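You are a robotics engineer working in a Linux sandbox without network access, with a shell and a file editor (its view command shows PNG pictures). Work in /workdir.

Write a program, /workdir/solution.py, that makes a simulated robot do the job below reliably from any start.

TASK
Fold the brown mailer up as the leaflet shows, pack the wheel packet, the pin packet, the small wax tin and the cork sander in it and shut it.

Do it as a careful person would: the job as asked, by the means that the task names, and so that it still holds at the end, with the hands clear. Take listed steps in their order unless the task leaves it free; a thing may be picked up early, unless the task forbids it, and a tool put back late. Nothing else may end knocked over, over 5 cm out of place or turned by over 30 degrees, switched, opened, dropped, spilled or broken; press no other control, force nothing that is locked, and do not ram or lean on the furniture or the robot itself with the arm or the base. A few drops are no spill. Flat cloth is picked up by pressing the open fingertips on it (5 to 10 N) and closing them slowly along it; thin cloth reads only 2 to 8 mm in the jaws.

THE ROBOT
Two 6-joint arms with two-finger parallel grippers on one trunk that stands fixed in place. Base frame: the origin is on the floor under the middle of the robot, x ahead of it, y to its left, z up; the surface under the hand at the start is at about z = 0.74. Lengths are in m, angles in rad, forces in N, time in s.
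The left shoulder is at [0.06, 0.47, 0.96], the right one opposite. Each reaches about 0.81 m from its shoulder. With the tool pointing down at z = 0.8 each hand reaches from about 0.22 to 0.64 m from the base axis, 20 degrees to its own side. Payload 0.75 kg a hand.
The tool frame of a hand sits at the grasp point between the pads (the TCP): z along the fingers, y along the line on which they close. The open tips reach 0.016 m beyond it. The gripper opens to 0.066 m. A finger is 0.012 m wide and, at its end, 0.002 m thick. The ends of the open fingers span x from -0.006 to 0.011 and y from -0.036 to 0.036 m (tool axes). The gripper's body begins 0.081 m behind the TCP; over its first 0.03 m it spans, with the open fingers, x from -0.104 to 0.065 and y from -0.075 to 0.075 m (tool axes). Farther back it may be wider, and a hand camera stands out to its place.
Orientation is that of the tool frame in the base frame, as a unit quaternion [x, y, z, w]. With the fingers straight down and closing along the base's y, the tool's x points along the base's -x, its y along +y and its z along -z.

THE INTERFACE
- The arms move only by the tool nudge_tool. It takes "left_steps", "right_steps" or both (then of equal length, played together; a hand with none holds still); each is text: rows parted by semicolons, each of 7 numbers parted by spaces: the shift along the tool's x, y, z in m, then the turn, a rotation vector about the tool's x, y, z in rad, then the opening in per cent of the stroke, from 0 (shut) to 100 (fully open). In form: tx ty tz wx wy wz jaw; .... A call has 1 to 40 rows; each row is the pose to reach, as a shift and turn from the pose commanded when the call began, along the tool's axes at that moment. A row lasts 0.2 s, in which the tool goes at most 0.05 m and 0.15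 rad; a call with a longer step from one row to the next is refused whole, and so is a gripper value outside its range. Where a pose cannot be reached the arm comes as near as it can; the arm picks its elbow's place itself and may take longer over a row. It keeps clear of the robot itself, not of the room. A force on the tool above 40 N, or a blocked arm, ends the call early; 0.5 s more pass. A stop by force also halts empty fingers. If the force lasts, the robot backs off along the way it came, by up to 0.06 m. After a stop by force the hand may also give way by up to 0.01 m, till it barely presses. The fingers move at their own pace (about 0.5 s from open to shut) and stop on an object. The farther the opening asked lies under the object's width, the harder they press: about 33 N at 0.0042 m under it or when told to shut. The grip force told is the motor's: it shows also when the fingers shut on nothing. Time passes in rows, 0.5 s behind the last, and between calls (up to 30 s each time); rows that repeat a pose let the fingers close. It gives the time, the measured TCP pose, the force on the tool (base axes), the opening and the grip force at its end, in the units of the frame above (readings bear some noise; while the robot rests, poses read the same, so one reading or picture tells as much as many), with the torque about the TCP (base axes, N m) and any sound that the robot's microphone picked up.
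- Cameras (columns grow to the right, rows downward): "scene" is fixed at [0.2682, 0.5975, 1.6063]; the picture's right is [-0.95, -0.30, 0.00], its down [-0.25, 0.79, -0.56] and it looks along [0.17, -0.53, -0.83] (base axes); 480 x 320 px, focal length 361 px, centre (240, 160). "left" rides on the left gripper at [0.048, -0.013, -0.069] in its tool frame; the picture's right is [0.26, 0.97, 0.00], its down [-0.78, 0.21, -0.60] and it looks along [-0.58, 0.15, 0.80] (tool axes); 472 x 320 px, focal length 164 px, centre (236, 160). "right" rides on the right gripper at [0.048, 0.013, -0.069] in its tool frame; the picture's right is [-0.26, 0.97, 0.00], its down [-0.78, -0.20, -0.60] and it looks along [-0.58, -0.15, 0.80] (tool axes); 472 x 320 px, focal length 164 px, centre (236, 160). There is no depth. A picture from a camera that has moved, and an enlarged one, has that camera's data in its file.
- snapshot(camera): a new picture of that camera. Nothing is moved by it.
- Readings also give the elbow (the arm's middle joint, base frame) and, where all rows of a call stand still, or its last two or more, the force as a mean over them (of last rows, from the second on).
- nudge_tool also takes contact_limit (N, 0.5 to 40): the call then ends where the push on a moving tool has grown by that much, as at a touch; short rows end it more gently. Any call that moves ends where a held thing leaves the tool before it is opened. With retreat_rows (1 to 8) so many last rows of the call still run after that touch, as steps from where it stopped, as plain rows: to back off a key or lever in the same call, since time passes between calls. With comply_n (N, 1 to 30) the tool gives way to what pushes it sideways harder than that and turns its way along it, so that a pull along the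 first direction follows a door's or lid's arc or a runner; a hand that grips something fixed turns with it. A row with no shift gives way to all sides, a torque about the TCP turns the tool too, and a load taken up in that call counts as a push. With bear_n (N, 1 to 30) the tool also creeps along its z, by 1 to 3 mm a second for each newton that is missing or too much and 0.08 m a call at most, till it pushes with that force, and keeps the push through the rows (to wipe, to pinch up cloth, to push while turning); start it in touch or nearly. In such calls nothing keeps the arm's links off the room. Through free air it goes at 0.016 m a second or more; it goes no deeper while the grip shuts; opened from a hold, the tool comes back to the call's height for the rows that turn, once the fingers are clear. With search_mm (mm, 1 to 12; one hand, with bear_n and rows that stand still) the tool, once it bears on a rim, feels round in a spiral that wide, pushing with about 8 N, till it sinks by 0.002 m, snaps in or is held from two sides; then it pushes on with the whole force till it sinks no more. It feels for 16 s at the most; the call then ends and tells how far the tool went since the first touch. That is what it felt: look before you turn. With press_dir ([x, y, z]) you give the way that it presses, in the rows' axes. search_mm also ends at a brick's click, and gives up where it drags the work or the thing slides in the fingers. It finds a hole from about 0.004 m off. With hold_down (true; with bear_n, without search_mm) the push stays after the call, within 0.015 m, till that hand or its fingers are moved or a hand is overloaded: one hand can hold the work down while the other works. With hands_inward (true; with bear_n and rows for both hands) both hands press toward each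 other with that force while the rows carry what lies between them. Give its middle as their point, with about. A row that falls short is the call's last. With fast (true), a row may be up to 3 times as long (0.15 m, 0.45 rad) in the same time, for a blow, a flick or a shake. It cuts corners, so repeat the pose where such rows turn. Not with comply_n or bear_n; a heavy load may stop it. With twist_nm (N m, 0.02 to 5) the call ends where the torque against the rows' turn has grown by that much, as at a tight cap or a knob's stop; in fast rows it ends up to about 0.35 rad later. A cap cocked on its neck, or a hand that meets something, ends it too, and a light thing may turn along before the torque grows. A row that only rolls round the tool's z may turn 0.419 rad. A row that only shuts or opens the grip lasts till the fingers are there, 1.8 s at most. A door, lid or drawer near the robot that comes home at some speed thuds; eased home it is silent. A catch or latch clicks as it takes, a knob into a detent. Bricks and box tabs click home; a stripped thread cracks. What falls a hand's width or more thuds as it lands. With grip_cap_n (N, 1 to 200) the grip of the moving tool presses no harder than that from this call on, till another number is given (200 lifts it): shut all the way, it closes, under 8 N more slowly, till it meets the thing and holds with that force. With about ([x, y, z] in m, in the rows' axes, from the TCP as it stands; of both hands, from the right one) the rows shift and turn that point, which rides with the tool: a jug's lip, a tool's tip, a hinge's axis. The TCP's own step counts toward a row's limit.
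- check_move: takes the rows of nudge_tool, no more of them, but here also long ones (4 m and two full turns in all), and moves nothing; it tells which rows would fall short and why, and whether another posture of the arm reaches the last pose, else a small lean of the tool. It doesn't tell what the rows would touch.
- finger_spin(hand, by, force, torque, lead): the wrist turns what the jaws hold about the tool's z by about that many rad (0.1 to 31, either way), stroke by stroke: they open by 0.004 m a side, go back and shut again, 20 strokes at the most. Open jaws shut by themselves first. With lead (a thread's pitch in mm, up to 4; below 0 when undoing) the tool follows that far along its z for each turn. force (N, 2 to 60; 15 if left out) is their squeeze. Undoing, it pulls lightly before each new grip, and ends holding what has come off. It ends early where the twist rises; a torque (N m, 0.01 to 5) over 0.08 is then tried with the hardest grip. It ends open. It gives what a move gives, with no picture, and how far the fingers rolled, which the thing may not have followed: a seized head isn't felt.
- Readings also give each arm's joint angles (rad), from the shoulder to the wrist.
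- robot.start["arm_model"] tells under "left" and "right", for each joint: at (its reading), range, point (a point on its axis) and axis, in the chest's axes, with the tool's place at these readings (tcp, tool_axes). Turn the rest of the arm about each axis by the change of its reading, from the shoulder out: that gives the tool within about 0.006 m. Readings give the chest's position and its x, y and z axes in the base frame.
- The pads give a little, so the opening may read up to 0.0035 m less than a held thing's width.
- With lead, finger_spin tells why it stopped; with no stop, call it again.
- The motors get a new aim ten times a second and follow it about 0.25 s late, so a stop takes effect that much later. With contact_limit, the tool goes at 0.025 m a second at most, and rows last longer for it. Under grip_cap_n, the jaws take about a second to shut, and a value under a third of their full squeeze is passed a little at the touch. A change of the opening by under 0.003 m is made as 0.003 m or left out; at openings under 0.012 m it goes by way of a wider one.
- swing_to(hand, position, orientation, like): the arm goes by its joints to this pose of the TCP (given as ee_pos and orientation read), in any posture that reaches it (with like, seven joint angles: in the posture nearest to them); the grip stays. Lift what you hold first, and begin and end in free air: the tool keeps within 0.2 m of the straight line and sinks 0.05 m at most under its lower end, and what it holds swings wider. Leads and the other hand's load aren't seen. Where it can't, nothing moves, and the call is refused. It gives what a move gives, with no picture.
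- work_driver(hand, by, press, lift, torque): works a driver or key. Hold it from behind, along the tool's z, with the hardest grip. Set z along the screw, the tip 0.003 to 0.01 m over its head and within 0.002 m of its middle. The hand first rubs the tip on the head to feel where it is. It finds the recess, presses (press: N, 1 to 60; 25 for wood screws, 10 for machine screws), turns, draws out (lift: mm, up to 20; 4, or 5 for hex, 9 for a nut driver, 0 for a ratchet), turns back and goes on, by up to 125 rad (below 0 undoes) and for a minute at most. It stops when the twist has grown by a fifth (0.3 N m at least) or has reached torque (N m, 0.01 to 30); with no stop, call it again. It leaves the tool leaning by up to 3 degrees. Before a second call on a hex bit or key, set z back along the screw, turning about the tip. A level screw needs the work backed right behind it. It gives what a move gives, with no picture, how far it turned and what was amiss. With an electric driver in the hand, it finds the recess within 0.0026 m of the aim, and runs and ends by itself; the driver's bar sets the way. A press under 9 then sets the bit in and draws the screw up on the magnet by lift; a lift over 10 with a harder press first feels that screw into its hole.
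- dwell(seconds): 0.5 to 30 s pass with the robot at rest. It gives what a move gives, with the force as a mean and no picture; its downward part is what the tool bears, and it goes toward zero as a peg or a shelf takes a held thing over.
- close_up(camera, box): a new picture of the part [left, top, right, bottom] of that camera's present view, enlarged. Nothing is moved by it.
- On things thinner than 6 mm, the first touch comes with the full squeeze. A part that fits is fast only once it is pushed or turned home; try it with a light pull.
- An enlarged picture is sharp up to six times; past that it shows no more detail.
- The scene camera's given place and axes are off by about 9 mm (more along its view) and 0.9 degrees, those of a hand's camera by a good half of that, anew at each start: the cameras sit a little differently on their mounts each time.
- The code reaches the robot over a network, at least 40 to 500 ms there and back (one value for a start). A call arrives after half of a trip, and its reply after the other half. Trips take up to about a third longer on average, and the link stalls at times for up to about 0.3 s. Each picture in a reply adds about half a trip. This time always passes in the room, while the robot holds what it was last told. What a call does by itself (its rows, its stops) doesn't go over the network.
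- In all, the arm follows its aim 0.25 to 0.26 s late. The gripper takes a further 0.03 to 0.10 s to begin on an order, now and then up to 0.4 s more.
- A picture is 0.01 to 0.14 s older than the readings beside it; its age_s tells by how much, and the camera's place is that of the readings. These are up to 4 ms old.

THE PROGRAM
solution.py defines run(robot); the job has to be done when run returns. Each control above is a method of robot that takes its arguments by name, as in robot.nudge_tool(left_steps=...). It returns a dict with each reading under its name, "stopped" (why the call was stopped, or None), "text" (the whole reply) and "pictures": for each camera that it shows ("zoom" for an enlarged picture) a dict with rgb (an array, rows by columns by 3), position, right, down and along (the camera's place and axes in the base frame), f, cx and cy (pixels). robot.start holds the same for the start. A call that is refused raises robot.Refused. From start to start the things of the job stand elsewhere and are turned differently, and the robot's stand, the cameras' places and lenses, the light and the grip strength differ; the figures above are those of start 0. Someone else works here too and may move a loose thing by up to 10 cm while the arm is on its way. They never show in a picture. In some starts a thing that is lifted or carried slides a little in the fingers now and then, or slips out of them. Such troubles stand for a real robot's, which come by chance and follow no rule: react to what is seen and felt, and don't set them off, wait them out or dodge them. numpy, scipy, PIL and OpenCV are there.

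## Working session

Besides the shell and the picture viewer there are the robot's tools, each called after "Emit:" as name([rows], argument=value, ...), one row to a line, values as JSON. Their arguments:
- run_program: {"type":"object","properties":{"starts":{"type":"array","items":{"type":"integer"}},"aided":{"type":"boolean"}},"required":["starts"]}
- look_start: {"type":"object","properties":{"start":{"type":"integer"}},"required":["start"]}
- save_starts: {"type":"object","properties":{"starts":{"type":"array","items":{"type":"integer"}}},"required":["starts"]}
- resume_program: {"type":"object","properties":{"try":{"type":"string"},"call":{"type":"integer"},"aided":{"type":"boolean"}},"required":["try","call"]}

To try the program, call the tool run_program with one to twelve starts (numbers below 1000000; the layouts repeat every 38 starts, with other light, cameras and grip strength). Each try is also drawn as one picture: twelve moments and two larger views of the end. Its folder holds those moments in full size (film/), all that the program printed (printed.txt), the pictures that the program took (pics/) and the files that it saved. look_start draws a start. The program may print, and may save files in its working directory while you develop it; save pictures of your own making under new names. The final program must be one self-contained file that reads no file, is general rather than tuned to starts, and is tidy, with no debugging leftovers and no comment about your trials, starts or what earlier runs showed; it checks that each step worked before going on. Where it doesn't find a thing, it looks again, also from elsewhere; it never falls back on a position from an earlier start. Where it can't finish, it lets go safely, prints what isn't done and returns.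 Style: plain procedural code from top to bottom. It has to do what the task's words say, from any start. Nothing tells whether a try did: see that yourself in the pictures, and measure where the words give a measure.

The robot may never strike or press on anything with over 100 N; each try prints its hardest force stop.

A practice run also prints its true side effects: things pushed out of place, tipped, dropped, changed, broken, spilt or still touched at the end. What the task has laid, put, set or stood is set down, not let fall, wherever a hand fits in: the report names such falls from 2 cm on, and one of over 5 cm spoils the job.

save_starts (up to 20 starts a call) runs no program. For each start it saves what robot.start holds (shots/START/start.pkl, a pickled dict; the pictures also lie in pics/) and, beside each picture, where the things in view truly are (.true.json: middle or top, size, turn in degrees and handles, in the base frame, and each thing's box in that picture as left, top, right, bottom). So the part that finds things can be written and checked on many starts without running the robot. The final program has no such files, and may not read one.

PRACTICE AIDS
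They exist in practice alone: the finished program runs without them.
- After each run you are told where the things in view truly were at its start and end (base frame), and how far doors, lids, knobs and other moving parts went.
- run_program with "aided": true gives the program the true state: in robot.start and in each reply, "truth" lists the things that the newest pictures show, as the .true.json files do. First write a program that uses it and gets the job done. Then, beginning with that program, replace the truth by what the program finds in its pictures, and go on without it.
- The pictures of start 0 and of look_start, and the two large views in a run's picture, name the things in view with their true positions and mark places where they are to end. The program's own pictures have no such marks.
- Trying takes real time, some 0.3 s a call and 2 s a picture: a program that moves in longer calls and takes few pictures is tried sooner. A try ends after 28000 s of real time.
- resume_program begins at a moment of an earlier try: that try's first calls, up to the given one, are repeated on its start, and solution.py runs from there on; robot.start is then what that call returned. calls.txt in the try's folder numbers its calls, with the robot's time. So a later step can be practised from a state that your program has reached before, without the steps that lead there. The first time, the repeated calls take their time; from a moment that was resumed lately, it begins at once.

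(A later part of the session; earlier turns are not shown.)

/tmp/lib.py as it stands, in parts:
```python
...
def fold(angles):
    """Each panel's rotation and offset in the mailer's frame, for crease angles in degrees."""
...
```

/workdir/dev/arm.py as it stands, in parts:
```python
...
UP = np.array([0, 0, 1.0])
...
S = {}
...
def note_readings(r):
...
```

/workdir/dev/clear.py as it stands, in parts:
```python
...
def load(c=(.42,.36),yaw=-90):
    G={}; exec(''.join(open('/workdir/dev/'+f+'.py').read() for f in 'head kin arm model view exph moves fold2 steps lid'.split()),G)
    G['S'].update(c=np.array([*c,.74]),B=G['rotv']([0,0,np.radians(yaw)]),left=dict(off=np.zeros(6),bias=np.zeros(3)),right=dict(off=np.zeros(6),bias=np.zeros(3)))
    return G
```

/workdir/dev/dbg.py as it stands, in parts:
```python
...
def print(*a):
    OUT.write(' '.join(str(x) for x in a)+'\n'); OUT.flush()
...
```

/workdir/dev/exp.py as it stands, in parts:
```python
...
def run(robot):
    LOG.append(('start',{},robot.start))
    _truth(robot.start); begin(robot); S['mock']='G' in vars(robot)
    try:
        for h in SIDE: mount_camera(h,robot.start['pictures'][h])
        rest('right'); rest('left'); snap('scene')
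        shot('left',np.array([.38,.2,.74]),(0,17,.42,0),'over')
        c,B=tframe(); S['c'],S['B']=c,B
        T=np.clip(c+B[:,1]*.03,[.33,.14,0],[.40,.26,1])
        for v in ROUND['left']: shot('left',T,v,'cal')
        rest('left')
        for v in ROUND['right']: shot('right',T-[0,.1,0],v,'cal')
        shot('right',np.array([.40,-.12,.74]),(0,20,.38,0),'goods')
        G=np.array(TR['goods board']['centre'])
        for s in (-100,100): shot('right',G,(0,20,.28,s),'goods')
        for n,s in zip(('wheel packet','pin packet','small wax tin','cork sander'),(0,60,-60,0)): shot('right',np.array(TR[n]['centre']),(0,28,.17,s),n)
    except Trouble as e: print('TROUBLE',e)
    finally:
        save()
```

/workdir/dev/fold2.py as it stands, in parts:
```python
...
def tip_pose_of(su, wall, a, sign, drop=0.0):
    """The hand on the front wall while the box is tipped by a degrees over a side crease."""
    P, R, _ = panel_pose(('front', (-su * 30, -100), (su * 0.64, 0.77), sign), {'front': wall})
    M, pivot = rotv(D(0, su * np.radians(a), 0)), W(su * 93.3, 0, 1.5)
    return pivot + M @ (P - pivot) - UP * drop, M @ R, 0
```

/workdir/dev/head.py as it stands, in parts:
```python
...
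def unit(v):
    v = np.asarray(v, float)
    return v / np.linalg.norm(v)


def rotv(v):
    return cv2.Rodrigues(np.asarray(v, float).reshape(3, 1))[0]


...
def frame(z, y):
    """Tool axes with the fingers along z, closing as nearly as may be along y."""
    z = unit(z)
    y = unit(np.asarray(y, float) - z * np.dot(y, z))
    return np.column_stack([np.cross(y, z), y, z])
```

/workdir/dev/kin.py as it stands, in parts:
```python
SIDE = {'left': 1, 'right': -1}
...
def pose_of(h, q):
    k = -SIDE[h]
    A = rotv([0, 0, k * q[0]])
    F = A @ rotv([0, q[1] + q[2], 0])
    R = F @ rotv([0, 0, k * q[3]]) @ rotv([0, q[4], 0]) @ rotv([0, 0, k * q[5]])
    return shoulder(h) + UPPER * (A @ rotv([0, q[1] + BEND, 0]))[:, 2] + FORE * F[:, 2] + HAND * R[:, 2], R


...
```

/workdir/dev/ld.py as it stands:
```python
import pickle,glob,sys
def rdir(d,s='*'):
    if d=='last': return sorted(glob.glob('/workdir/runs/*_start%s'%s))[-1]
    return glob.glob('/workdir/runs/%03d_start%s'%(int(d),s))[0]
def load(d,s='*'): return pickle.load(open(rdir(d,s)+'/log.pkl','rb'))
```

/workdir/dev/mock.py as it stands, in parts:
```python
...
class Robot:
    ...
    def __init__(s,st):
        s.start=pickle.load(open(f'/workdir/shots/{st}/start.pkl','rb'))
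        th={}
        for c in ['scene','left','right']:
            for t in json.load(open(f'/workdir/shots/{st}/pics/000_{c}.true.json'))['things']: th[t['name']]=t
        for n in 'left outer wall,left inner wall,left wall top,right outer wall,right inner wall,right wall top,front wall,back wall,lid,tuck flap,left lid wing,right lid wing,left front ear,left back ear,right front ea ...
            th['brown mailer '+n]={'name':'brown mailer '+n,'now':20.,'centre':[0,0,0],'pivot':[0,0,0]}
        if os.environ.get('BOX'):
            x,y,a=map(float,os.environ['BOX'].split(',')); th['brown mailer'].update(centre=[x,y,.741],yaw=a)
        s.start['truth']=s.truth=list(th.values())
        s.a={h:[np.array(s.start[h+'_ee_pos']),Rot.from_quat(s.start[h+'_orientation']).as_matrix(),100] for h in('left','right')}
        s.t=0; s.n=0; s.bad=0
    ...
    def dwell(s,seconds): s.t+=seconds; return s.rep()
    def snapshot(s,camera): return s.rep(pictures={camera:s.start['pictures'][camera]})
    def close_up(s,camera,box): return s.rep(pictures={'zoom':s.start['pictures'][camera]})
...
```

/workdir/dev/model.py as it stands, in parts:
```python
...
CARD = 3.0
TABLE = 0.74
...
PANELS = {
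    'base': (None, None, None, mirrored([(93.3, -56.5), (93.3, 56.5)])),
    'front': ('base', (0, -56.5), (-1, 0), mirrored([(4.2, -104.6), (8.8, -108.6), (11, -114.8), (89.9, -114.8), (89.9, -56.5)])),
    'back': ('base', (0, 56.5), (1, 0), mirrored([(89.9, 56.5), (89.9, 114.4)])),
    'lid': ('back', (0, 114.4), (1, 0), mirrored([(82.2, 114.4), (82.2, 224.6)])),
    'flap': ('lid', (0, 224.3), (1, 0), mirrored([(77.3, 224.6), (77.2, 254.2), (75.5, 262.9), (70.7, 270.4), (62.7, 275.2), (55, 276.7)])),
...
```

View /tmp/v.png

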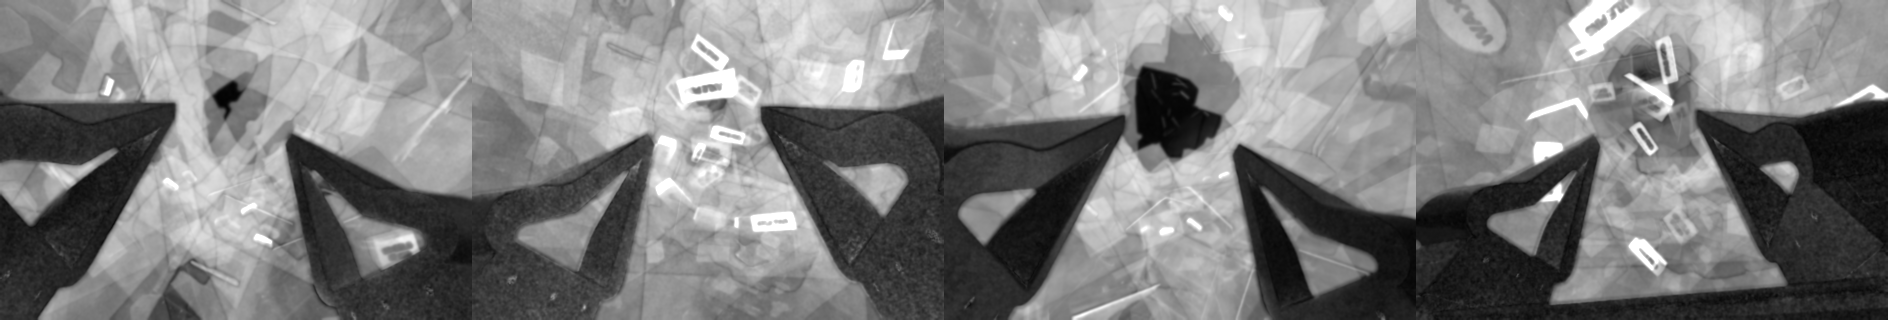

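```bash
cd /workdir; cat > dev/sight.py <<'E'


BOX = dict(x=0.0, y=0.0, yaw=0.0)  # the mailer's place and heading, and its crease angles in degrees


def box_frame():
    return np.array([BOX['x'], BOX['y'], TABLE]), rotv(UP * np.radians(BOX['yaw']))


def W(u, v, z):
    """A point of the mailer's frame, given in mm, in the base frame."""
    c, B = box_frame()
    return c + B @ np.array([u, v, z]) / 1000


def D(u, v, z):
    return box_frame()[1] @ np.array([u, v, z], float)


def as_view(h, picture):
    """A hand picture with what the fit needs: how far each pixel is card (+) or table (-), and the arm's readings."""
    rgb = picture['rgb'].astype(np.float32)
    soft = cv2.GaussianBlur(rgb, (0, 0), 0.9)
    fingers = np.vstack([soft[200:, :150].reshape(-1, 3), soft[200:, -150:].reshape(-1, 3)]) + 4
    fingers = fingers[fingers[:, 1] >= min(29, np.percentile(fingers[:, 1], 70))]
    S[h]['casts'].append(np.median(fingers / fingers[:, 1:2], axis=0))
    cast = np.median(S[h]['casts'], axis=0).astype(np.float32)
    rgb, soft = rgb / cast, soft / cast
    tone = np.log((soft[..., 0] + 10) / (soft[..., 1] + 10))
    p, R = pose_of(h, S[h]['q'])
    return dict(h=h, q=S[h]['q'].copy(), rgb=soft, f=picture['f'], middle=np.array([picture['cx'], picture['cy']]) - 0.5,
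                at=R.T @ (picture['position'] - p), axes=R.T @ np.column_stack([picture[k] for k in ('right', 'down', 'along')]),
                card=np.sign(tone) * np.clip((np.abs(tone) - 0.05) / 0.07, 0, 1),
                contrast=cv2.GaussianBlur(rgb[..., 0] - rgb[..., 1], (0, 0), 0.7))


def camera(view):
    """The true place and axes of the camera that took the view."""
    a = S[view['h']]
    p, R = pose_of(view['h'], true_joints(view['h'], view['q']))
    return p + R @ (view['at'] + a['mount'][:3]), R @ rotv(a['mount'][3:]) @ view['axes']


def pixels(view, X):
    return view['middle'] + view['f'] * X[..., :2] / np.maximum(X[..., 2:], 0.01)


def sample(image, at):
    return map_coordinates(image, [at[..., 1], at[..., 0]], order=1)


def placed():
    """Each panel's axes (for mm) and origin in the base frame."""
    c, B = box_frame()
    return [(B @ M / 1000, c + B @ t / 1000) for M, t in fold(BOX).values()]


OUTLINES = [np.array([(u, v, CARD / 2) for u, v in panel[3]]) for panel in PANELS.values()]


def silhouette(view, panels, shrink=1):
    """Where the mailer, as it is believed to be, covers the view."""
    at, axes = camera(view)
    mask = np.zeros(np.array(view['card'].shape) // shrink, np.uint8)
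    for outline, (M, t) in zip(OUTLINES, panels):
        X = (outline @ M.T + t - at) @ axes
        if X[:, 2].min() < 0.02:
            X = np.linspace(X, np.roll(X, -1, 0), 20, axis=1).reshape(-1, 3)
            X = X[X[:, 2] > 0.02]
        if len(X) > 2:
            cv2.fillPoly(mask, [np.int32(((pixels(view, X) + 0.5) / shrink - 0.5) * 16)], 1, shift=4)
    return mask


def overlap(views):
    """Card less table under the believed mailer, in pixels."""
    panels, total = placed(), 0
    for view in views:
        if 'small' not in view:
            view['small'] = cv2.resize(view['card'], None, fx=0.5, fy=0.5, interpolation=cv2.INTER_AREA)
        total += 4 * float(view['small'][silhouette(view, panels, 2) > 0].sum())
    return total


def climb(views, free, rounds=4):
    """Change the free values, each (store, key, step), by ever smaller steps while the overlap grows."""
    best = overlap(views)
    for scale in 0.5 ** np.arange(rounds):
        for _ in range(12):
            before = best
            for store, key, step in free:
                for way in (1, -1):
                    store[key] += way * step * scale
                    score = overlap(views)
                    if score > best + 8:
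                        best = score
                        break
                    store[key] -= way * step * scale
            if best == before:
                break
    return best


def rim_points():
    """Points along every panel's rim, with the panel's number and the rim's direction."""
    rows = []
    for k, outline in enumerate(OUTLINES):
        for a, b in zip(outline, np.roll(outline, -1, 0)):
            n = int(np.linalg.norm(b - a) / 4)
            points = [a + (b - a) * (i + 0.5) / n for i in range(n)]
            rows += [(k, *p, *unit(b - a)) for p in points if abs(p[0]) < 213 or abs(p[1]) < 16]
    rows = np.array(rows)
    return rows[:, 0].astype(int), rows[:, 1:4], rows[:, 4:]


RIM_PANEL, RIM, RIM_WAY = rim_points()


def rim_pixels(view, panels, which, points):
    at, axes = camera(view)
    M, t = (np.array(part)[which] for part in zip(*panels))
    return pixels(view, (np.einsum('nij,nj->ni', M, points) + t - at) @ axes)


def match_edges(view, reach):
    """Pair the rim points of the believed silhouette with the steps from card to table within reach."""
    panels = placed()
    mask = silhouette(view, panels)
    at = rim_pixels(view, panels, RIM_PANEL, RIM)
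    along = rim_pixels(view, panels, RIM_PANEL, RIM + RIM_WAY) - at
    length = np.linalg.norm(along, axis=1) + 1e-9
    normal = along[:, ::-1] * [1, -1] / length[:, None]
    covered = [sample(mask, at + normal * s) + sample(mask, at + normal * s * 2) for s in (2, -2)]
    normal[covered[0] > 0] *= -1
    keep = ((covered[0] == 0) != (covered[1] == 0)) & (np.abs(at - view['middle']) < view['middle'] - 3).all(1) & (length < 8)
    which, points, at, normal = RIM_PANEL[keep], RIM[keep], at[keep], normal[keep]
    outward = ((rim_pixels(view, panels, which, points + UP) - at) * normal).sum(1)
    points = points + np.sign(outward)[:, None] * UP * CARD / 2
    at = rim_pixels(view, panels, which, points)
    s = np.arange(-reach - 2.5, reach + 2.6, 0.5)
    ray = at[:, None] + normal[:, None] * s[:, None]
    contrast, card = sample(view['contrast'], ray), sample(view['card'], ray)
    drop = contrast[:, 4:-6] - contrast[:, 6:-4]
    step = drop * ((card[:, :-10] > 0.3) & (card[:, 10:] < -0.3))
    peak = (step * (1 - 0.3 * np.abs(s[5:-5]) / reach)).argmax(1)
    top = step[np.arange(len(peak)), peak]
    near = np.clip(drop - 0.6 * top[:, None], 0, None) * (np.abs(np.arange(drop.shape[1]) - peak[:, None]) < 5)
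    shift = near @ s[5:-5] / (near.sum(1) + 1e-9)
    found = top > 3
    inside, outside = card[:, len(s) // 2 - 7], card[:, len(s) // 2 + 7]
    return dict(which=which[found], points=points[found], normal=normal[found], goal=(at + normal * shift[:, None])[found],
                weight=np.minimum(1, 2 * length[keep][found]), seen=which[found & (np.abs(shift) < 2)],
                wrong=which[(inside < -0.5) | (outside > 0.5) & ~(found & (np.abs(shift) < 2))])


def refine(views, free, reaches=(8, 5, 3, 2)):
    """Fit the free values, each (store, key, spread), to the edges in the views; gives their remaining spreads."""
    spread = np.array([s for _, _, s in free])
    moved = np.zeros(len(free))
    for reach in reaches:
        edges = [match_edges(view, reach) for view in views]

        def misses():
            panels = placed()
            return np.concatenate([((rim_pixels(view, panels, e['which'], e['points']) - e['goal']) * e['normal']).sum(1)
                                   for view, e in zip(views, edges)])

        miss, J = misses(), []
        for store, key, s in free:
            store[key] += s * 1e-3
            J.append((misses() - miss) * 1e3)
            store[key] -= s * 1e-3
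        J, change = np.array(J).T, np.zeros(len(free))
        for _ in range(6):
            scale = max(0.6, reach / 4)
            weight = np.concatenate([e['weight'] for e in edges]) / (scale ** 2 + (miss + J @ change) ** 2) / 4
            H = J.T @ (J * weight[:, None]) + np.eye(len(free))
            change = -np.linalg.solve(H, J.T @ (weight * miss) + moved)
        moved += change
        for (store, key, s), d in zip(free, change):
            store[key] += d * s
    S['miss'] = miss + J @ change
    return spread * np.sqrt(np.diag(np.linalg.inv(H)))
E
cat > dev/vl.py <<'E'
"""offline vision harness"""
import sys,time,pickle; sys.path.insert(0,'/workdir/dev')
from ld import *
exec(''.join(open('/workdir/dev/'+f+'.py').read() for f in 'head kin arm model sight'.split()))
np.set_printoptions(precision=2,suppress=True,linewidth=200)
def true_joints(h,q): 
    a=S[h]; return q+a['off']+a['sag']*np.array([0,weight(q)-.7,np.sin(q[1]+q[2])-.9,0,0,0])
def reset():
    BOX.clear(); BOX.update(x=0.,y=0.,yaw=0.)
    for h in SIDE: S[h]=dict(off=np.zeros(6),mount=np.zeros(6),sag=np.zeros(6),casts=[],bias=np.zeros(3))
def truepose(th):
    nm={'':(0,0),' right outer wall':(122.6,0),' right wall top':(154.8,0),' right inner wall':(186.8,0),' right back ear':(114.8,84.2),' right front ear':(114.8,-84.2),' back wall':(0,85.7),' front wall':(0,-85.1),' right lid wing':(103.2,170.5),' lid':(0,169.6),' tuck flap':(0,249.8)}
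    for k in list(nm):
        if 'right' in k: nm[k.replace('right','left')]=(-nm[k][0],nm[k][1])
    A=np.array([nm[k] for k in nm if 'brown mailer'+k in th])/1000; Bp=np.array([th['brown mailer'+k]['centre'][:2] for k in nm if 'brown mailer'+k in th])
    a=A-A.mean(0);b=Bp-Bp.mean(0); y=np.arctan2((a[:,0]*b[:,1]-a[:,1]*b[:,0]).sum(),(a*b).sum()); B=rotv([0,0,y])
    return np.array([*(Bp.mean(0)-B[:2,:2]@A.mean(0)),np.degrees(y)])
def getviews(run,st):
    reset(); V=[]; th={}
    for n,a,r in load(run,st):
        note_readings(r)
        for t in r.get('truth',[]): th[t['name']]=t
        if n=='snapshot' and a['camera']!='scene':
            v=as_view(a['camera'],r['pictures'][a['camera']]); v['tag']=r.get('tag'); v['raw']=r['pictures'][a['camera']]['rgb']; v['truth']=dict(th); v['way']=r['state'][a['camera']]['way']; V.append(v)
    return V,th
def draw(v,reach=3,k=1):
    im=cv2.resize(v['raw'],None,fx=k,fy=k,interpolation=cv2.INTER_CUBIC); m=cv2.resize(silhouette(v,placed()),None,fx=k,fy=k,interpolation=cv2.INTER_NEAREST)
    cs,_=cv2.findContours(m,cv2.RETR_LIST,cv2.CHAIN_APPROX_NONE); cv2.drawContours(im,cs,-1,(0,0,255),1)
    for g in match_edges(v,reach)['goal']: cv2.circle(im,tuple(int(x) for x in (g+.5)*k),1,(255,0,255),-1)
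    return im
def sheet(ims,n=4,s=1):
    ims=list(ims)+[ims[0]*0]*(-len(ims)%n)
    cv2.imwrite('/tmp/v.png',cv2.resize(np.vstack([np.hstack(ims[i:i+n]) for i in range(0,len(ims),n)]),None,fx=s,fy=s,interpolation=cv2.INTER_AREA)[...,::-1])
E
cat > /tmp/t3.py <<'E'
exec(open('/workdir/dev/vl.py').read())
for st in (7,9,12,26,28,36):
    V,th=getviews(64,st); tp=truepose(th); t0=time.time()
    best=[]
    for yaw in range(-180,180,45):
        BOX.update(x=.38,y=.2,yaw=yaw); s=climb(V[:1],[(BOX,'x',.06),(BOX,'y',.06),(BOX,'yaw',16)],3); best.append((s,dict(BOX)))
    best.sort(key=lambda b:-b[0]); BOX.update(best[0][1])
    print(st,tp,[round(b[0]) for b in best],np.array([BOX[k] for k in('x','y','yaw')])-tp,'%.1fs'%(time.time()-t0))
    pose=[(BOX,'x',.05),(BOX,'y',.05),(BOX,'yaw',10)]
    for h in SIDE:
        a=S[h]; W_=[v for v in V if v['h']==h and v['tag'] in('over','cal')]
        offs=[(a['off'],j,.06) for j in range(6)]; mount=[(a['mount'],j,.006 if j<3 else .008) for j in range(6)]
        fr=(pose if h=='left' else [])+offs
        sd=refine(W_,fr+mount,(24,24,16,12,8,5,3,2,2))
        print('  ',h,len(W_),'rms %.2f med %.2f n %d'%(S['miss'].std(),np.median(abs(S['miss'])),len(S['miss'])),'off',np.degrees(a['off']),'mount',a['mount'][:3]*1000,np.degrees(a['mount'][3:]),'err',(np.array([BOX[k] for k in('x','y','yaw')])-tp)*[1000,1000,1],'%.1fs'%(time.time()-t0))
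        print('      sd',sd[:3]*[1000,1000,1],np.degrees(sd[-12:-6]),sd[-6:-3]*1000,np.degrees(sd[-3:]))
    if st==9: sheet([draw(v) for v in V[:16]])
E
python3 /tmp/t3.py
```

```text
7 [  0.47   0.29 -87.65] [12193, 12094, 9559, 9169, 8765, 7949, 7944, 4073] [-0.03 -0.01  2.65] 0.2s
   left 10 rms 0.36 med 0.25 n 2046 off [ 0.8  -0.25  0.39 -4.33 -1.02 -0.96] mount [-5.56  2.1  -2.42] [-0.43 -0.06  0.01] err [3.14 5.68 0.4 ] 0.6s
      sd [ 8.86 20.86  2.9 ] [2.9  0.05 0.05 0.02 0.03 0.46] [0.26 0.41 0.28] [0.04 0.04 0.45]
   right 5 rms 0.41 med 0.22 n 1143 off [ 1.29  0.52 -0.9  -1.97 -1.88  1.04] mount [-2.89  0.16 -2.97] [0.22 0.04 0.03] err [3.14 5.68 0.4 ] 0.9s
      sd [0.4  1.25 0.  ] [0.02 0.07 0.07 0.03 0.02 0.46] [0.78 0.76 0.51] [0.09 0.09 0.45]
9 [  0.4    0.29 -66.63] [17303, 17297, 17255, 16742, 16706, 16665, 16300, 15058] [  0.01   0.   106.63] 0.2s
   left 10 rms 1.26 med 1.11 n 497 off [ 1.81  1.59  2.41  2.84 -2.04  6.31] mount [-2.93 -0.08  0.65] [-0.38 -0.12 -0.11] err [ 24.08 -16.69 125.11] 0.7s
      sd [10.32 18.67  2.95] [2.94 0.15 0.12 0.04 0.08 0.5 ] [0.83 0.9  0.78] [0.13 0.15 0.45]
   right 5 rms 1.12 med 0.98 n 380 off [ 2.19 -0.02  1.21 -0.48  1.42  3.4 ] mount [-1.6   5.12  2.39] [ 0.28 -0.01  0.03] err [ 24.08 -16.69 125.11] 0.9s
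      sd [1.12 3.4  0.  ] [0.06 0.19 0.19 0.08 0.08 0.48] [1.76 1.72 1.75] [0.22 0.21 0.45]
12 [   0.33    0.33 -108.06] [24168, 24041, 21062, 21014, 20821, 20795, 20702, 20520] [ 0.02  0.   -1.94] 0.3s
   left 10 rms 0.35 med 0.24 n 2223 off [-0.1  -0.16  0.08  1.03  0.07  1.66] mount [ 1.31 -0.38  6.83] [-0.11  0.11 -0.05] err [-0.62 -1.96 -0.08] 0.7s
      sd [ 7.58 14.63  3.07] [3.07 0.05 0.04 0.01 0.02 0.46] [0.25 0.45 0.21] [0.04 0.04 0.45]
   right 6 rms 0.26 med 0.13 n 1567 off [-0.11  0.24 -0.39  0.85  0.52 -2.43] mount [-2.    2.27 -7.26] [-0.03 -0.23 -0.06] err [-0.62 -1.96 -0.08] 1.0s
      sd [0.27 0.84 0.  ] [0.02 0.05 0.05 0.02 0.02 0.46] [0.46 0.59 0.35] [0.07 0.06 0.45]
26 [  0.45   0.26 -56.35] [1781, 1648, 1561, 1082, 883, -1075, -1222, -1403] [0.01 0.   6.35] 0.2s
   left 10 rms 0.35 med 0.21 n 1939 off [-0.58  0.2  -0.26 -0.5   0.92 -5.12] mount [-1.7   4.92 -1.05] [0.1  0.13 0.07] err [1.48 5.92 1.05] 0.7s
      sd [10.54 19.83  2.91] [2.9  0.04 0.04 0.02 0.03 0.46] [0.24 0.43 0.3 ] [0.04 0.05 0.45]
   right 5 rms 0.66 med 0.33 n 1287 off [-0.51 -0.26  0.03  0.46  0.36 -2.17] mount [-3.2  -0.54 12.25] [ 0.    0.37 -0.06] err [1.48 5.92 1.05] 1.0s
      sd [0.53 1.22 0.  ] [0.03 0.07 0.07 0.03 0.02 0.46] [0.64 0.73 0.6 ] [0.09 0.08 0.45]
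28 [   0.34    0.08 -126.58] [10683, 10641, 10625, 10574, 8534, 8364, 8362, 8181] [ 0.01 -0.   -2.42] 0.2s
   left 10 rms 0.35 med 0.22 n 1868 off [-0.05  0.04 -0.35  1.51  1.02  1.91] mount [ 0.04 -1.65 -0.68] [-0.09  0.13 -0.01] err [-2.91 -1.97 -0.27] 0.8s
      sd [19.42 13.96  2.86] [2.85 0.05 0.04 0.02 0.03 0.46] [0.28 0.45 0.29] [0.05 0.05 0.45]
   right 6 rms 0.47 med 0.28 n 1547 off [-0.01  0.31 -0.2   0.88 -0.65  1.94] mount [  1.64   3.86 -15.6 ] [-0.08 -0.18  0.04] err [-2.91 -1.97 -0.27] 1.1s
      sd [0.26 0.93 0.  ] [0.02 0.05 0.05 0.02 0.02 0.46] [0.39 0.61 0.28] [0.07 0.06 0.45]
36 [  0.33   0.13 -84.07] [16632, 16546, 14574, 14312, 14285, 14095, 13203, 11716] [-0.04 -0.05 -0.93] 0.2s
   left 10 rms 0.51 med 0.33 n 2258 off [ 2.18  0.38 -0.1  -6.72  1.27  0.39] mount [-5.95  4.84  9.59] [ 0.07 -0.41 -0.03] err [-5.29  3.15 -0.51] 0.8s
      sd [17.19 13.52  2.92] [2.92 0.05 0.04 0.02 0.02 0.46] [0.27 0.43 0.26] [0.05 0.04 0.45]
   right 6 rms 0.62 med 0.42 n 1735 off [-0.1   0.19  0.25  2.21 -0.94  1.15] mount [ 8.7  -3.87  1.15] [-0.36 -0.33  0.09] err [-5.29  3.15 -0.51] 1.1s
      sd [0.31 1.06 0.  ] [0.02 0.06 0.06 0.02 0.03 0.46] [0.48 0.64 0.37] [0.07 0.07 0.45]
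```

View /tmp/v.png

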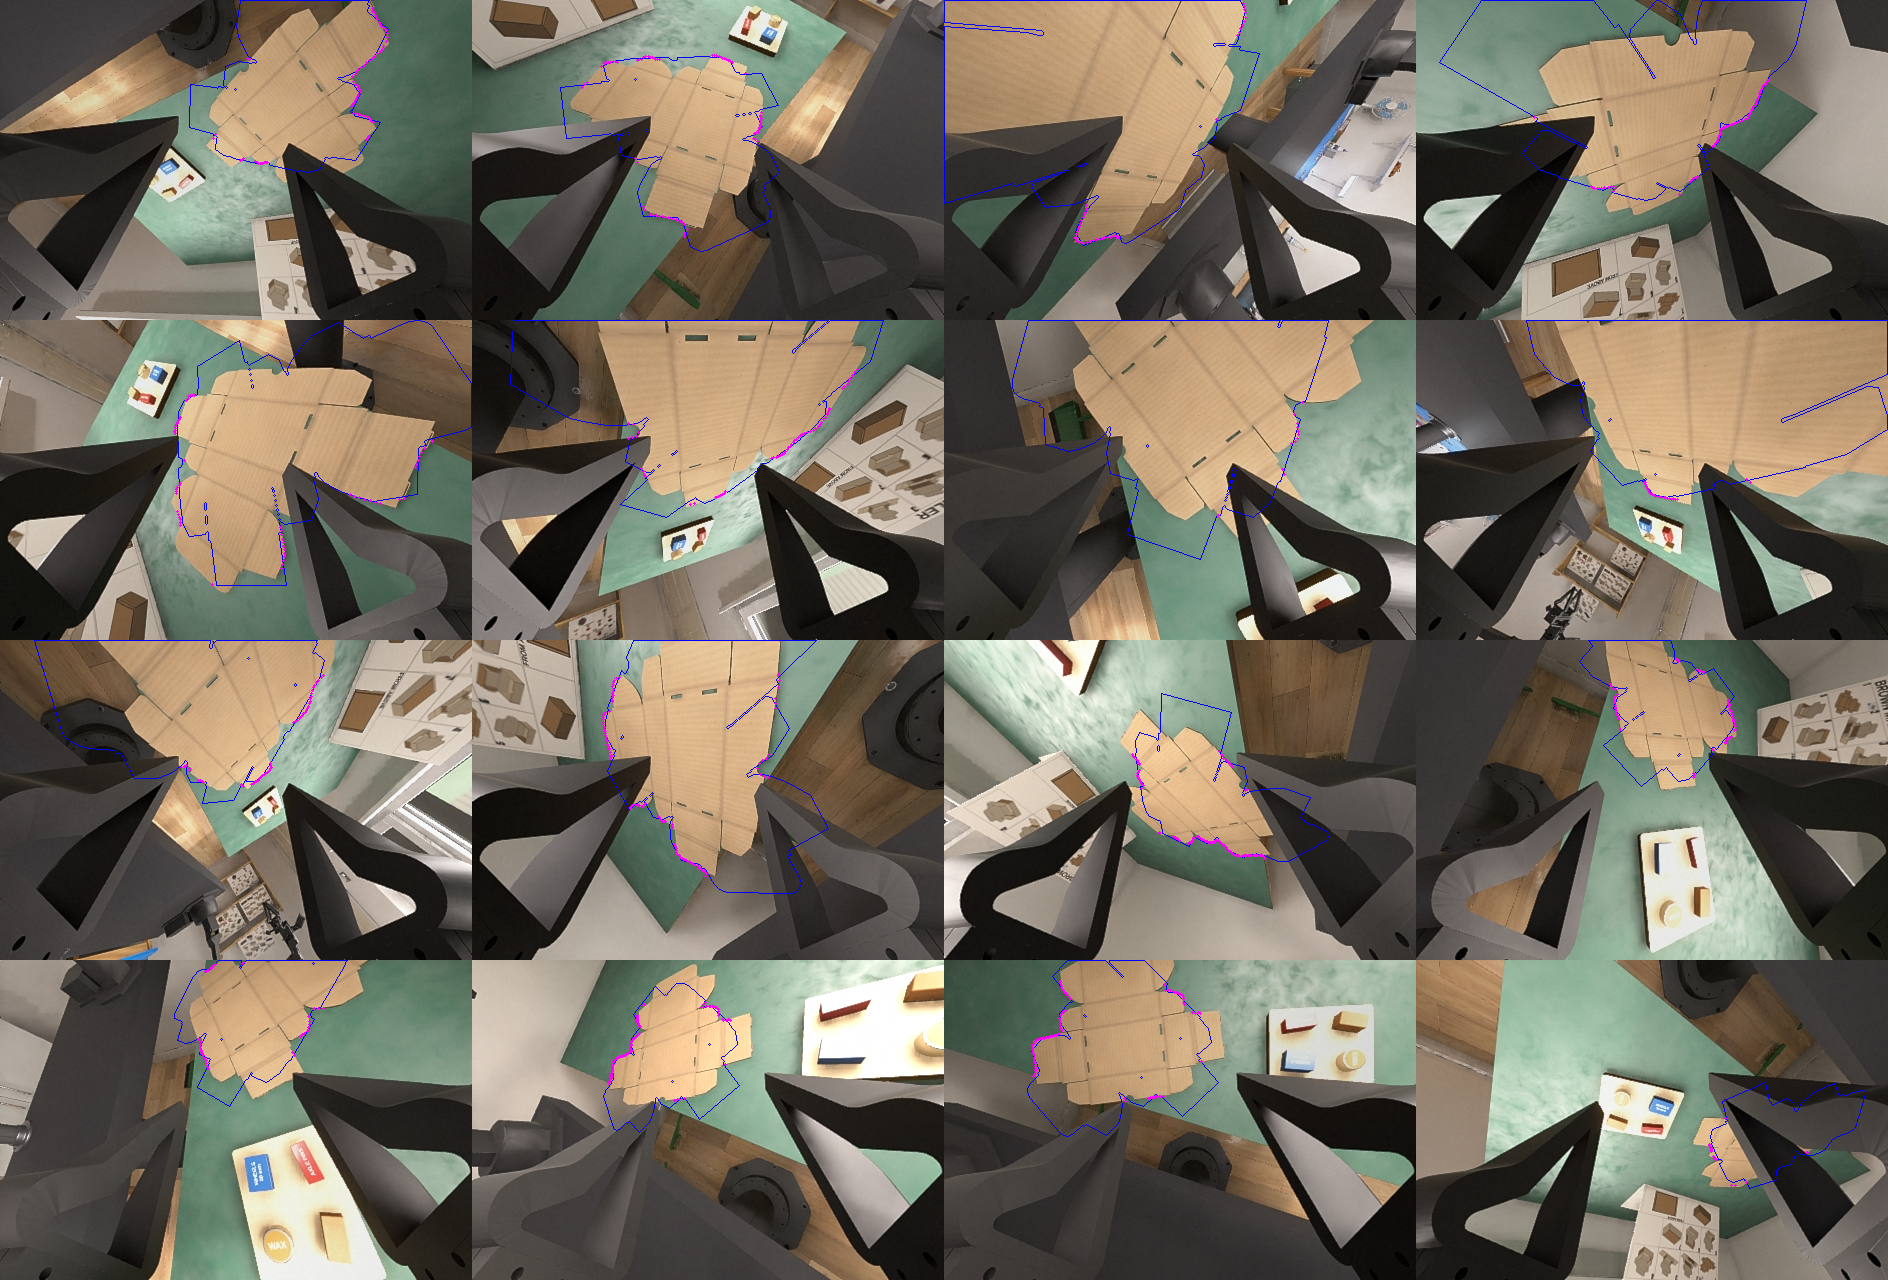

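```bash
cd /workdir; cat >> dev/sight.py <<'E'


def agreement(views):
    """How many rim points lie on an edge that is seen, and how many where the picture says otherwise."""
    edges = [match_edges(view, 2) for view in views]
    return sum(len(e['seen']) for e in edges), sum(len(e['wrong']) for e in edges)
E
cat > /tmp/t3.py <<'E'
exec(open('/workdir/dev/vl.py').read())
def true_joints(h,q,way=0): 
    a=S[h]; s=a['sag']; return q+a['off']+np.array([0,s[0]*(weight(q)-.7),s[1]*(np.sin(q[1]+q[2])-.9),s[2]*np.sin(q[3])*np.sin(q[4]),s[3]*np.sin(q[1]+q[2]+q[4]*np.cos(q[3])),0])+a['play']*way+a['gain']*(q-[0,.3,1.5,0,1.2,0])
def camera(view):
    a = S[view['h']]
    p, R = pose_of(view['h'], true_joints(view['h'], view['q'],view['way']))
    return p + R @ (view['at'] + a['mount'][:3])+a['bias'], R @ rotv(a['mount'][3:]) @ view['axes']
CAL={}
for st in (7,9,12,26,28,36):
    V,th=getviews(64,st); tp=truepose(th); t0=time.time()
    for h in SIDE: S[h].update(play=np.zeros(6),gain=np.zeros(6))
    best=[]; first=[V[0],V[1],V[8]]
    pose=[(BOX,'x',.05),(BOX,'y',.05),(BOX,'yaw',10)]
    offs={h:[(S[h]['off'],j,.05) for j in range(6)] for h in SIDE}; mount={h:[(S[h]['mount'],j,.006 if j<3 else .008) for j in range(6)] for h in SIDE}
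    for yaw in range(-180,180,45):
        S['left']['off'][:]=0
        BOX.update(x=.38,y=.2,yaw=yaw); s=climb(first,[(BOX,'x',.06),(BOX,'y',.06),(BOX,'yaw',16)],3)
        refine(first,pose+offs['left'],(20,12,8,5,3)); a=agreement(first); best.append((a[0]-a[1],dict(BOX),S['left']['off'].copy()))
    best.sort(key=lambda b:-b[0]); BOX.update(best[0][1]); S['left']['off'][:]=best[0][2]
    print(st,tp,[round(b[0]) for b in best],np.array([BOX[k] for k in('x','y','yaw')])-tp,'%.1fs'%(time.time()-t0))
    Wv={h:[v for v in V if v['h']==h and v['tag'] in('over','cal')] for h in SIDE}
    refine(Wv['left'],pose+offs['left']+mount['left'],(16,12,8,5,3,2))
    refine(Wv['right'],offs['right']+mount['right'],(24,24,16,12,8,5,3,2))
    A=Wv['left']+Wv['right']; base=pose+offs['left']+offs['right']+mount['left']+mount['right']
    def show(tag):
        n=sum(len(match_edges(v,2)['goal']) for v in Wv['left']); m=S['miss']
        print('   %-6s'%tag,'medL %.3f medR %.3f'%(np.median(abs(m[:n])),np.median(abs(m[n:]))),'err',(np.array([BOX[k] for k in('x','y','yaw')])-tp)*[1000,1000,1],end=' ')
    refine(A,base,(3,2,2,2)); show('base'); print(agreement(A),np.degrees(S['left']['off']))
    for key,sig,n in (('sag',.02,4),('play',.005,6),('gain',.01,6),('bias',.003,3)):
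        refine(A,base+[(S[h][key],j,sig) for h in SIDE for j in range(n)],(2,2,2)); show(key); print(S['left'][key][:n]*1000,S['right'][key][:n]*1000)
        for h in SIDE: S[h][key][:]=0
        refine(A,base,(3,2))
E
python3 /tmp/t3.py
```

```text
7 [  0.47   0.29 -87.65] [668, -18, -89, -310, -440, -451, -476, -588] [0.01 0.01 0.25] 1.0s
   base   medL 0.254 medR 0.150 err [1.74 2.34 0.03] (3184, 73) [ 1.26 -0.26  0.38 -4.32 -1.01 -0.92]
   sag    medL 0.243 medR 0.135 err [3.28 3.79 0.29] [-0.41 -6.98  1.23  0.69] [-1.   -4.43  1.21  9.03]
   play   medL 0.234 medR 0.146 err [2.77 4.59 0.21] [-0.41 -1.87 -2.15 -0.09 -0.81 -0.21] [ 0.24  1.24  2.71 -1.26 -0.56  1.61]
   gain   medL 0.244 medR 0.141 err [2.63 4.23 0.34] [-1.58  0.79 -0.65  0.51 -1.99  0.18] [-2.12  0.95  2.09  0.93 -2.25  0.24]
   bias   medL 0.252 medR 0.148 err [2.88 2.61 0.32] [ 0.   -2.44  0.04] [-0.01  2.44 -0.87]
9 [  0.4    0.29 -66.63] [-252, -308, -315, -350, -356, -362, -368, -422] [  0.02  -0.02 115.56] 1.1s
   base   medL 1.124 medR 0.992 err [ 21.72 -22.1  124.99] (888, 1879) [ 2.64  1.31  2.46  2.71 -1.98  6.71]
   sag    medL 1.140 medR 0.952 err [ 23.86 -19.64 125.21] [-10.15   0.62  -7.57  -4.09] [-9.77  1.3  11.53  2.77]
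   play   medL 1.147 medR 0.924 err [ 22.93 -21.64 124.52] [-2.44 -3.49 -0.88 -1.72  0.65 -5.6 ] [ 1.59 -2.42  0.23 -2.13  1.34  0.37]
   gain   medL 1.133 medR 0.876 err [ 24.1  -20.56 124.3 ] [  0.63  -3.53   2.23 -10.22   1.19   2.96] [ 1.54 -4.37  1.54  4.21 -1.2   2.64]
   bias   medL 1.120 medR 0.931 err [ 21.51 -24.1  124.35] [ 0.01 -0.3  -2.68] [-0.01  0.31 -0.43]
12 [   0.33    0.33 -108.06] [718, 718, -228, -231, -268, -274, -281, -285] [-0.01 -0.    1.15] 1.3s
   base   medL 0.245 medR 0.127 err [-0.59 -1.91 -0.04] (3788, 61) [-0.12 -0.15  0.08  1.03  0.07  1.71]
   sag    medL 0.223 medR 0.126 err [-1.23 -1.14  0.04] [-0.24  6.64 -2.81 -0.63] [-3.51  4.45  0.17  1.55]
   play   medL 0.222 medR 0.121 err [-0.69 -1.27  0.01] [ 0.36  0.5  -0.02 -1.3   0.51 -0.13] [ 0.4  -0.12  0.44  0.24  0.46  0.06]
   gain   medL 0.214 medR 0.127 err [-1.11 -0.73  0.01] [-1.02 -4.54 -4.95 -2.37 -2.41 -0.78] [-1.72 -3.42 -1.36  0.29 -1.33  0.04]
   bias   medL 0.235 medR 0.123 err [-0.45 -1.97 -0.02] [ 0.   -0.27 -1.05] [-0.    0.27 -0.55]
26 [  0.45   0.26 -56.35] [518, 518, -276, -301, -303, -336, -357, -435] [0.   0.01 0.77] 1.2s
   base   medL 0.211 medR 0.131 err [-1.85 -0.2   0.14] (3225, 100) [ 0.32  0.2  -0.26 -0.5   0.92 -5.21]
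   sag    medL 0.164 medR 0.127 err [-1.62  0.26  0.07] [-5.38  7.08 -2.74 -1.27] [-1.83  4.18 -0.23  2.04]
   play   medL 0.183 medR 0.112 err [-1.98 -0.42  0.1 ] [ 0.09  1.9   2.33 -1.22  1.35  0.07] [ 1.52  0.98  0.56  0.24 -0.61 -1.57]
   gain   medL 0.168 medR 0.114 err [-1.4   0.65  0.05] [-0.46 -6.65 -4.07 -2.54 -2.04 -0.56] [-0.08 -1.75 -1.71  0.18 -2.32 -0.33]
   bias   medL 0.181 medR 0.110 err [-1.89 -0.26  0.09] [ 0.    0.05 -1.97] [ 0.   -0.05 -1.7 ]
28 [   0.34    0.08 -126.58] [603, 603, 603, -228, -239, -288, -360, -383] [-0.   -0.   -0.19] 1.3s
   base   medL 0.218 medR 0.180 err [-0.15 -0.03  0.16] (3408, 143) [-0.45  0.05 -0.35  1.51  1.02  1.97]
   sag    medL 0.200 medR 0.171 err [-0.35 -0.88  0.15] [-4.37  1.29 -1.72 -0.35] [ 0.08 -0.45 -1.33 -2.41]
   play   medL 0.204 medR 0.176 err [-0.36 -0.29  0.17] [ 0.47  0.76  1.33 -0.4   0.79 -0.47] [-0.23 -0.08 -0.34 -0.09 -0.41  0.25]
   gain   medL 0.205 medR 0.176 err [-0.19 -0.3   0.18] [ 0.94 -2.89 -1.07 -1.97 -0.82  0.1 ] [-3.03 -2.56 -2.12 -0.24 -0.95  0.19]
   bias   medL 0.218 medR 0.180 err [-0.13 -0.31  0.19] [ 0.    0.19 -1.62] [ 0.   -0.19  0.21]
36 [  0.33   0.13 -84.07] [624, 623, -392, -404, -411, -420, -452, -453] [ 0.    0.02 -0.27] 1.3s
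   base   medL 0.341 medR 0.242 err [-1.14  5.34  0.4 ] (4003, 15) [ 1.54  0.34 -0.12 -6.69  1.3   0.55]
   sag    medL 0.297 medR 0.227 err [1.46 6.3  0.43] [-5.24 -9.55  2.05 -2.05] [-7.47  1.54  3.55  0.37]
   play   medL 0.300 medR 0.243 err [-0.69  7.09  0.52] [-0.86 -1.95 -3.34 -0.2  -0.04 -1.75] [ 0.38 -0.9   0.87  1.33  1.07  0.41]
   gain   medL 0.316 medR 0.239 err [0.62 6.8  0.46] [-3.83 -4.84 -2.85 -0.45 -0.43  0.47] [-1.2  -5.91 -0.29  1.79 -0.86  0.44]
   bias   medL 0.323 medR 0.192 err [0.73 5.08 0.55] [-0.02 -2.67 -0.61] [-0.01  2.68  1.14]
```

```bash
cd /workdir; python3 - <<'E'
s=open('dev/sight.py').read()
s=s.replace("""    p, R = pose_of(h, S[h]['q'])
    return dict(h=h,""","""    card = np.sign(tone) * np.clip((np.abs(tone) - 0.05) / 0.07, 0, 1)
    _, labels, stats, _ = cv2.connectedComponentsWithStats(np.uint8(card < -0.5))
    table = np.zeros(card.shape, np.uint8)
    green = np.uint8((card < -0.5) & (stats[labels, cv2.CC_STAT_AREA] > 700))
    if green.any():
        cv2.fillConvexPoly(table, cv2.convexHull(cv2.findNonZero(green)), 1)
    card[cv2.dilate(table, np.ones((11, 11))) == 0] = 0  # the floor is as brown as the card
    p, R = pose_of(h, S[h]['q'])
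    return dict(h=h,""")
s=s.replace("card=np.sign(tone) * np.clip((np.abs(tone) - 0.05) / 0.07, 0, 1),\n                contrast","card=card, contrast")
s=s.replace("true_joints(view['h'], view['q'])","view['q'] + a['off']")
open('dev/sight.py','w').write(s)
E
cat > /tmp/t3.py <<'E'
exec(open('/workdir/dev/vl.py').read())
CAL={}; ims=[]
for st in (7,9,12,26,28,36):
    V,th=getviews(64,st); tp=truepose(th); t0=time.time()
    best=[]; first=[V[0],V[1],V[8]]
    pose=[(BOX,'x',.05),(BOX,'y',.05),(BOX,'yaw',10)]
    offs={h:[(S[h]['off'],j,[.02,.012,.012,.07,.03,.05][j]) for j in range(6)] for h in SIDE}; mount={h:[(S[h]['mount'],j,.007 if j<3 else .006) for j in range(6)] for h in SIDE}
    for yaw in range(-180,180,30):
        S['left']['off'][:]=0
        BOX.update(x=.38,y=.2,yaw=yaw); s=climb(first,[(BOX,'x',.06),(BOX,'y',.06),(BOX,'yaw',12)],3)
        refine(first,pose+offs['left'],(20,12,8,5,3)); a=agreement(first); best.append((a[0]-a[1],dict(BOX),S['left']['off'].copy(),s))
    best.sort(key=lambda b:-b[0]); BOX.update(best[0][1]); S['left']['off'][:]=best[0][2]
    print(st,tp,[(b[0],round(b[3]/1000)) for b in best],np.array([BOX[k] for k in('x','y','yaw')])-tp,'%.1fs'%(time.time()-t0))
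    Wv={h:[v for v in V if v['h']==h and v['tag'] in('over','cal')] for h in SIDE}
    refine(Wv['left'],pose+offs['left']+mount['left'],(16,12,8,5,3,2))
    refine(Wv['right'],offs['right']+mount['right'],(24,24,16,12,8,5,3,2))
    A=Wv['left']+Wv['right']; base=pose+offs['left']+offs['right']+mount['left']+mount['right']
    sd=refine(A,base,(3,2,2,2)); print('   med %.2f'%np.median(abs(S['miss'])),(np.array([BOX[k] for k in('x','y','yaw')])-tp)*[1000,1000,1],sd[:3]*[1000,1000,1],[agreement([v]) for v in A])
    CAL[st]=dict(BOX),{h:(S[h]['off'].copy(),S[h]['mount'].copy()) for h in SIDE}
    for h in SIDE:
        v=Wv[h][4]; at,ax=camera(v); p,R=pose_of(h,v['q']+S[h]['off']); k=8; row=[]
        for s in(1,-1):
            X=np.array([p+R@[x,s*y,z] for x,y,z in[(-.003,.033,.016),(.008,.033,.016),(.008,.035,.016),(-.003,.035,.016)]]); px=pixels(v,(X-at)@ax); c=np.int32(px.mean(0))
            im=cv2.resize(v['raw'][c[1]-14:c[1]+14,c[0]-14:c[0]+14],None,fx=k,fy=k,interpolation=cv2.INTER_CUBIC); im=(255*(im/255)**.6).astype(np.uint8)
            cv2.polylines(im,[np.int32((px-c+14+.5)*k)],True,(255,0,0)); ims.append(im)
pickle.dump(CAL,open('/tmp/CAL.pkl','wb')); sheet(ims,8)
E
python3 /tmp/t3.py
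```

```text
7 [  0.47   0.29 -87.65] [(658, 34), (658, 34), (-97, 34), (-97, 34), (-300, 31), (-300, 31), (-300, 31), (-313, 33), (-313, 33), (-313, 33), (-352, 33), (-352, 33)] [0.01 0.01 0.54] 2.0s
   med 0.21 [1.72 2.43 0.05] [0.31 0.58 0.1 ] [(273, 2), (269, 0), (122, 0), (238, 15), (222, 19), (162, 0), (189, 4), (112, 1), (211, 0), (223, 1), (277, 4), (235, 17), (183, 2), (227, 0), (224, 1)]
9 [  0.4    0.29 -66.63] [(529, 38), (529, 38), (529, 38), (529, 38), (529, 38), (-181, 38), (-181, 38), (-188, 37), (-188, 37), (-235, 36), (-284, 36), (-284, 36)] [-0.   -0.01 -1.35] 1.9s
   med 0.16 [ 1.43 -0.93  0.19] [0.31 0.45 0.09] [(209, 15), (225, 45), (90, 59), (222, 13), (250, 8), (185, 0), (139, 16), (138, 1), (166, 3), (187, 31), (253, 15), (248, 0), (144, 0), (258, 1), (190, 2)]
12 [   0.33    0.33 -108.06] [(717, 64), (717, 64), (717, 64), (717, 64), (-226, 58), (-226, 58), (-226, 58), (-226, 58), (-300, 56), (-300, 56), (-300, 56), (-300, 56)] [-0.01 -0.01  1.04] 2.1s
   med 0.20 [-0.56 -1.89 -0.05] [0.25 0.34 0.07] [(239, 0), (273, 1), (173, 21), (266, 1), (270, 9), (205, 1), (188, 2), (88, 0), (207, 0), (272, 12), (259, 0), (282, 0), (236, 0), (239, 0), (309, 1), (240, 0)]
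26 [  0.45   0.26 -56.35] [(517, 32), (517, 32), (517, 32), (517, 32), (25, 19), (-224, 29), (-224, 29), (-263, 28), (-265, 21), (-314, 28), (-314, 28), (-314, 28)] [0.   0.01 0.69] 1.7s
   med 0.17 [-1.86 -0.21  0.14] [0.3  0.44 0.08] [(87, 6), (230, 0), (113, 13), (257, 7), (294, 22), (197, 1), (172, 14), (137, 18), (224, 0), (227, 14), (293, 1), (269, 2), (212, 1), (289, 0), (223, 1)]
28 [   0.34    0.08 -126.58] [(602, 25), (602, 25), (602, 25), (602, 25), (-168, 19), (-216, 20), (-247, 20), (-286, 19), (-286, 19), (-286, 19), (-333, 19), (-349, 20)] [-0.   -0.   -0.46] 2.1s
   med 0.20 [-0.19 -0.05  0.16] [0.38 0.33 0.07] [(256, 0), (184, 19), (147, 0), (167, 0), (199, 25), (180, 19), (213, 9), (180, 38), (186, 4), (156, 5), (243, 5), (197, 10), (252, 1), (267, 0), (291, 0), (292, 3)]
36 [  0.33   0.13 -84.07] [(603, 46), (603, 45), (603, 46), (603, 45), (-403, 42), (-408, 42), (-408, 42), (-446, 43), (-446, 43), (-446, 43), (-446, 43), (-525, 41)] [0.   0.02 0.68] 1.9s
   med 0.29 [-0.98  5.42  0.39] [0.34 0.33 0.06] [(284, 0), (261, 1), (144, 0), (185, 0), (291, 0), (189, 0), (245, 0), (157, 4), (261, 0), (228, 1), (273, 0), (278, 0), (285, 1), (328, 0), (309, 0), (265, 0)]
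```

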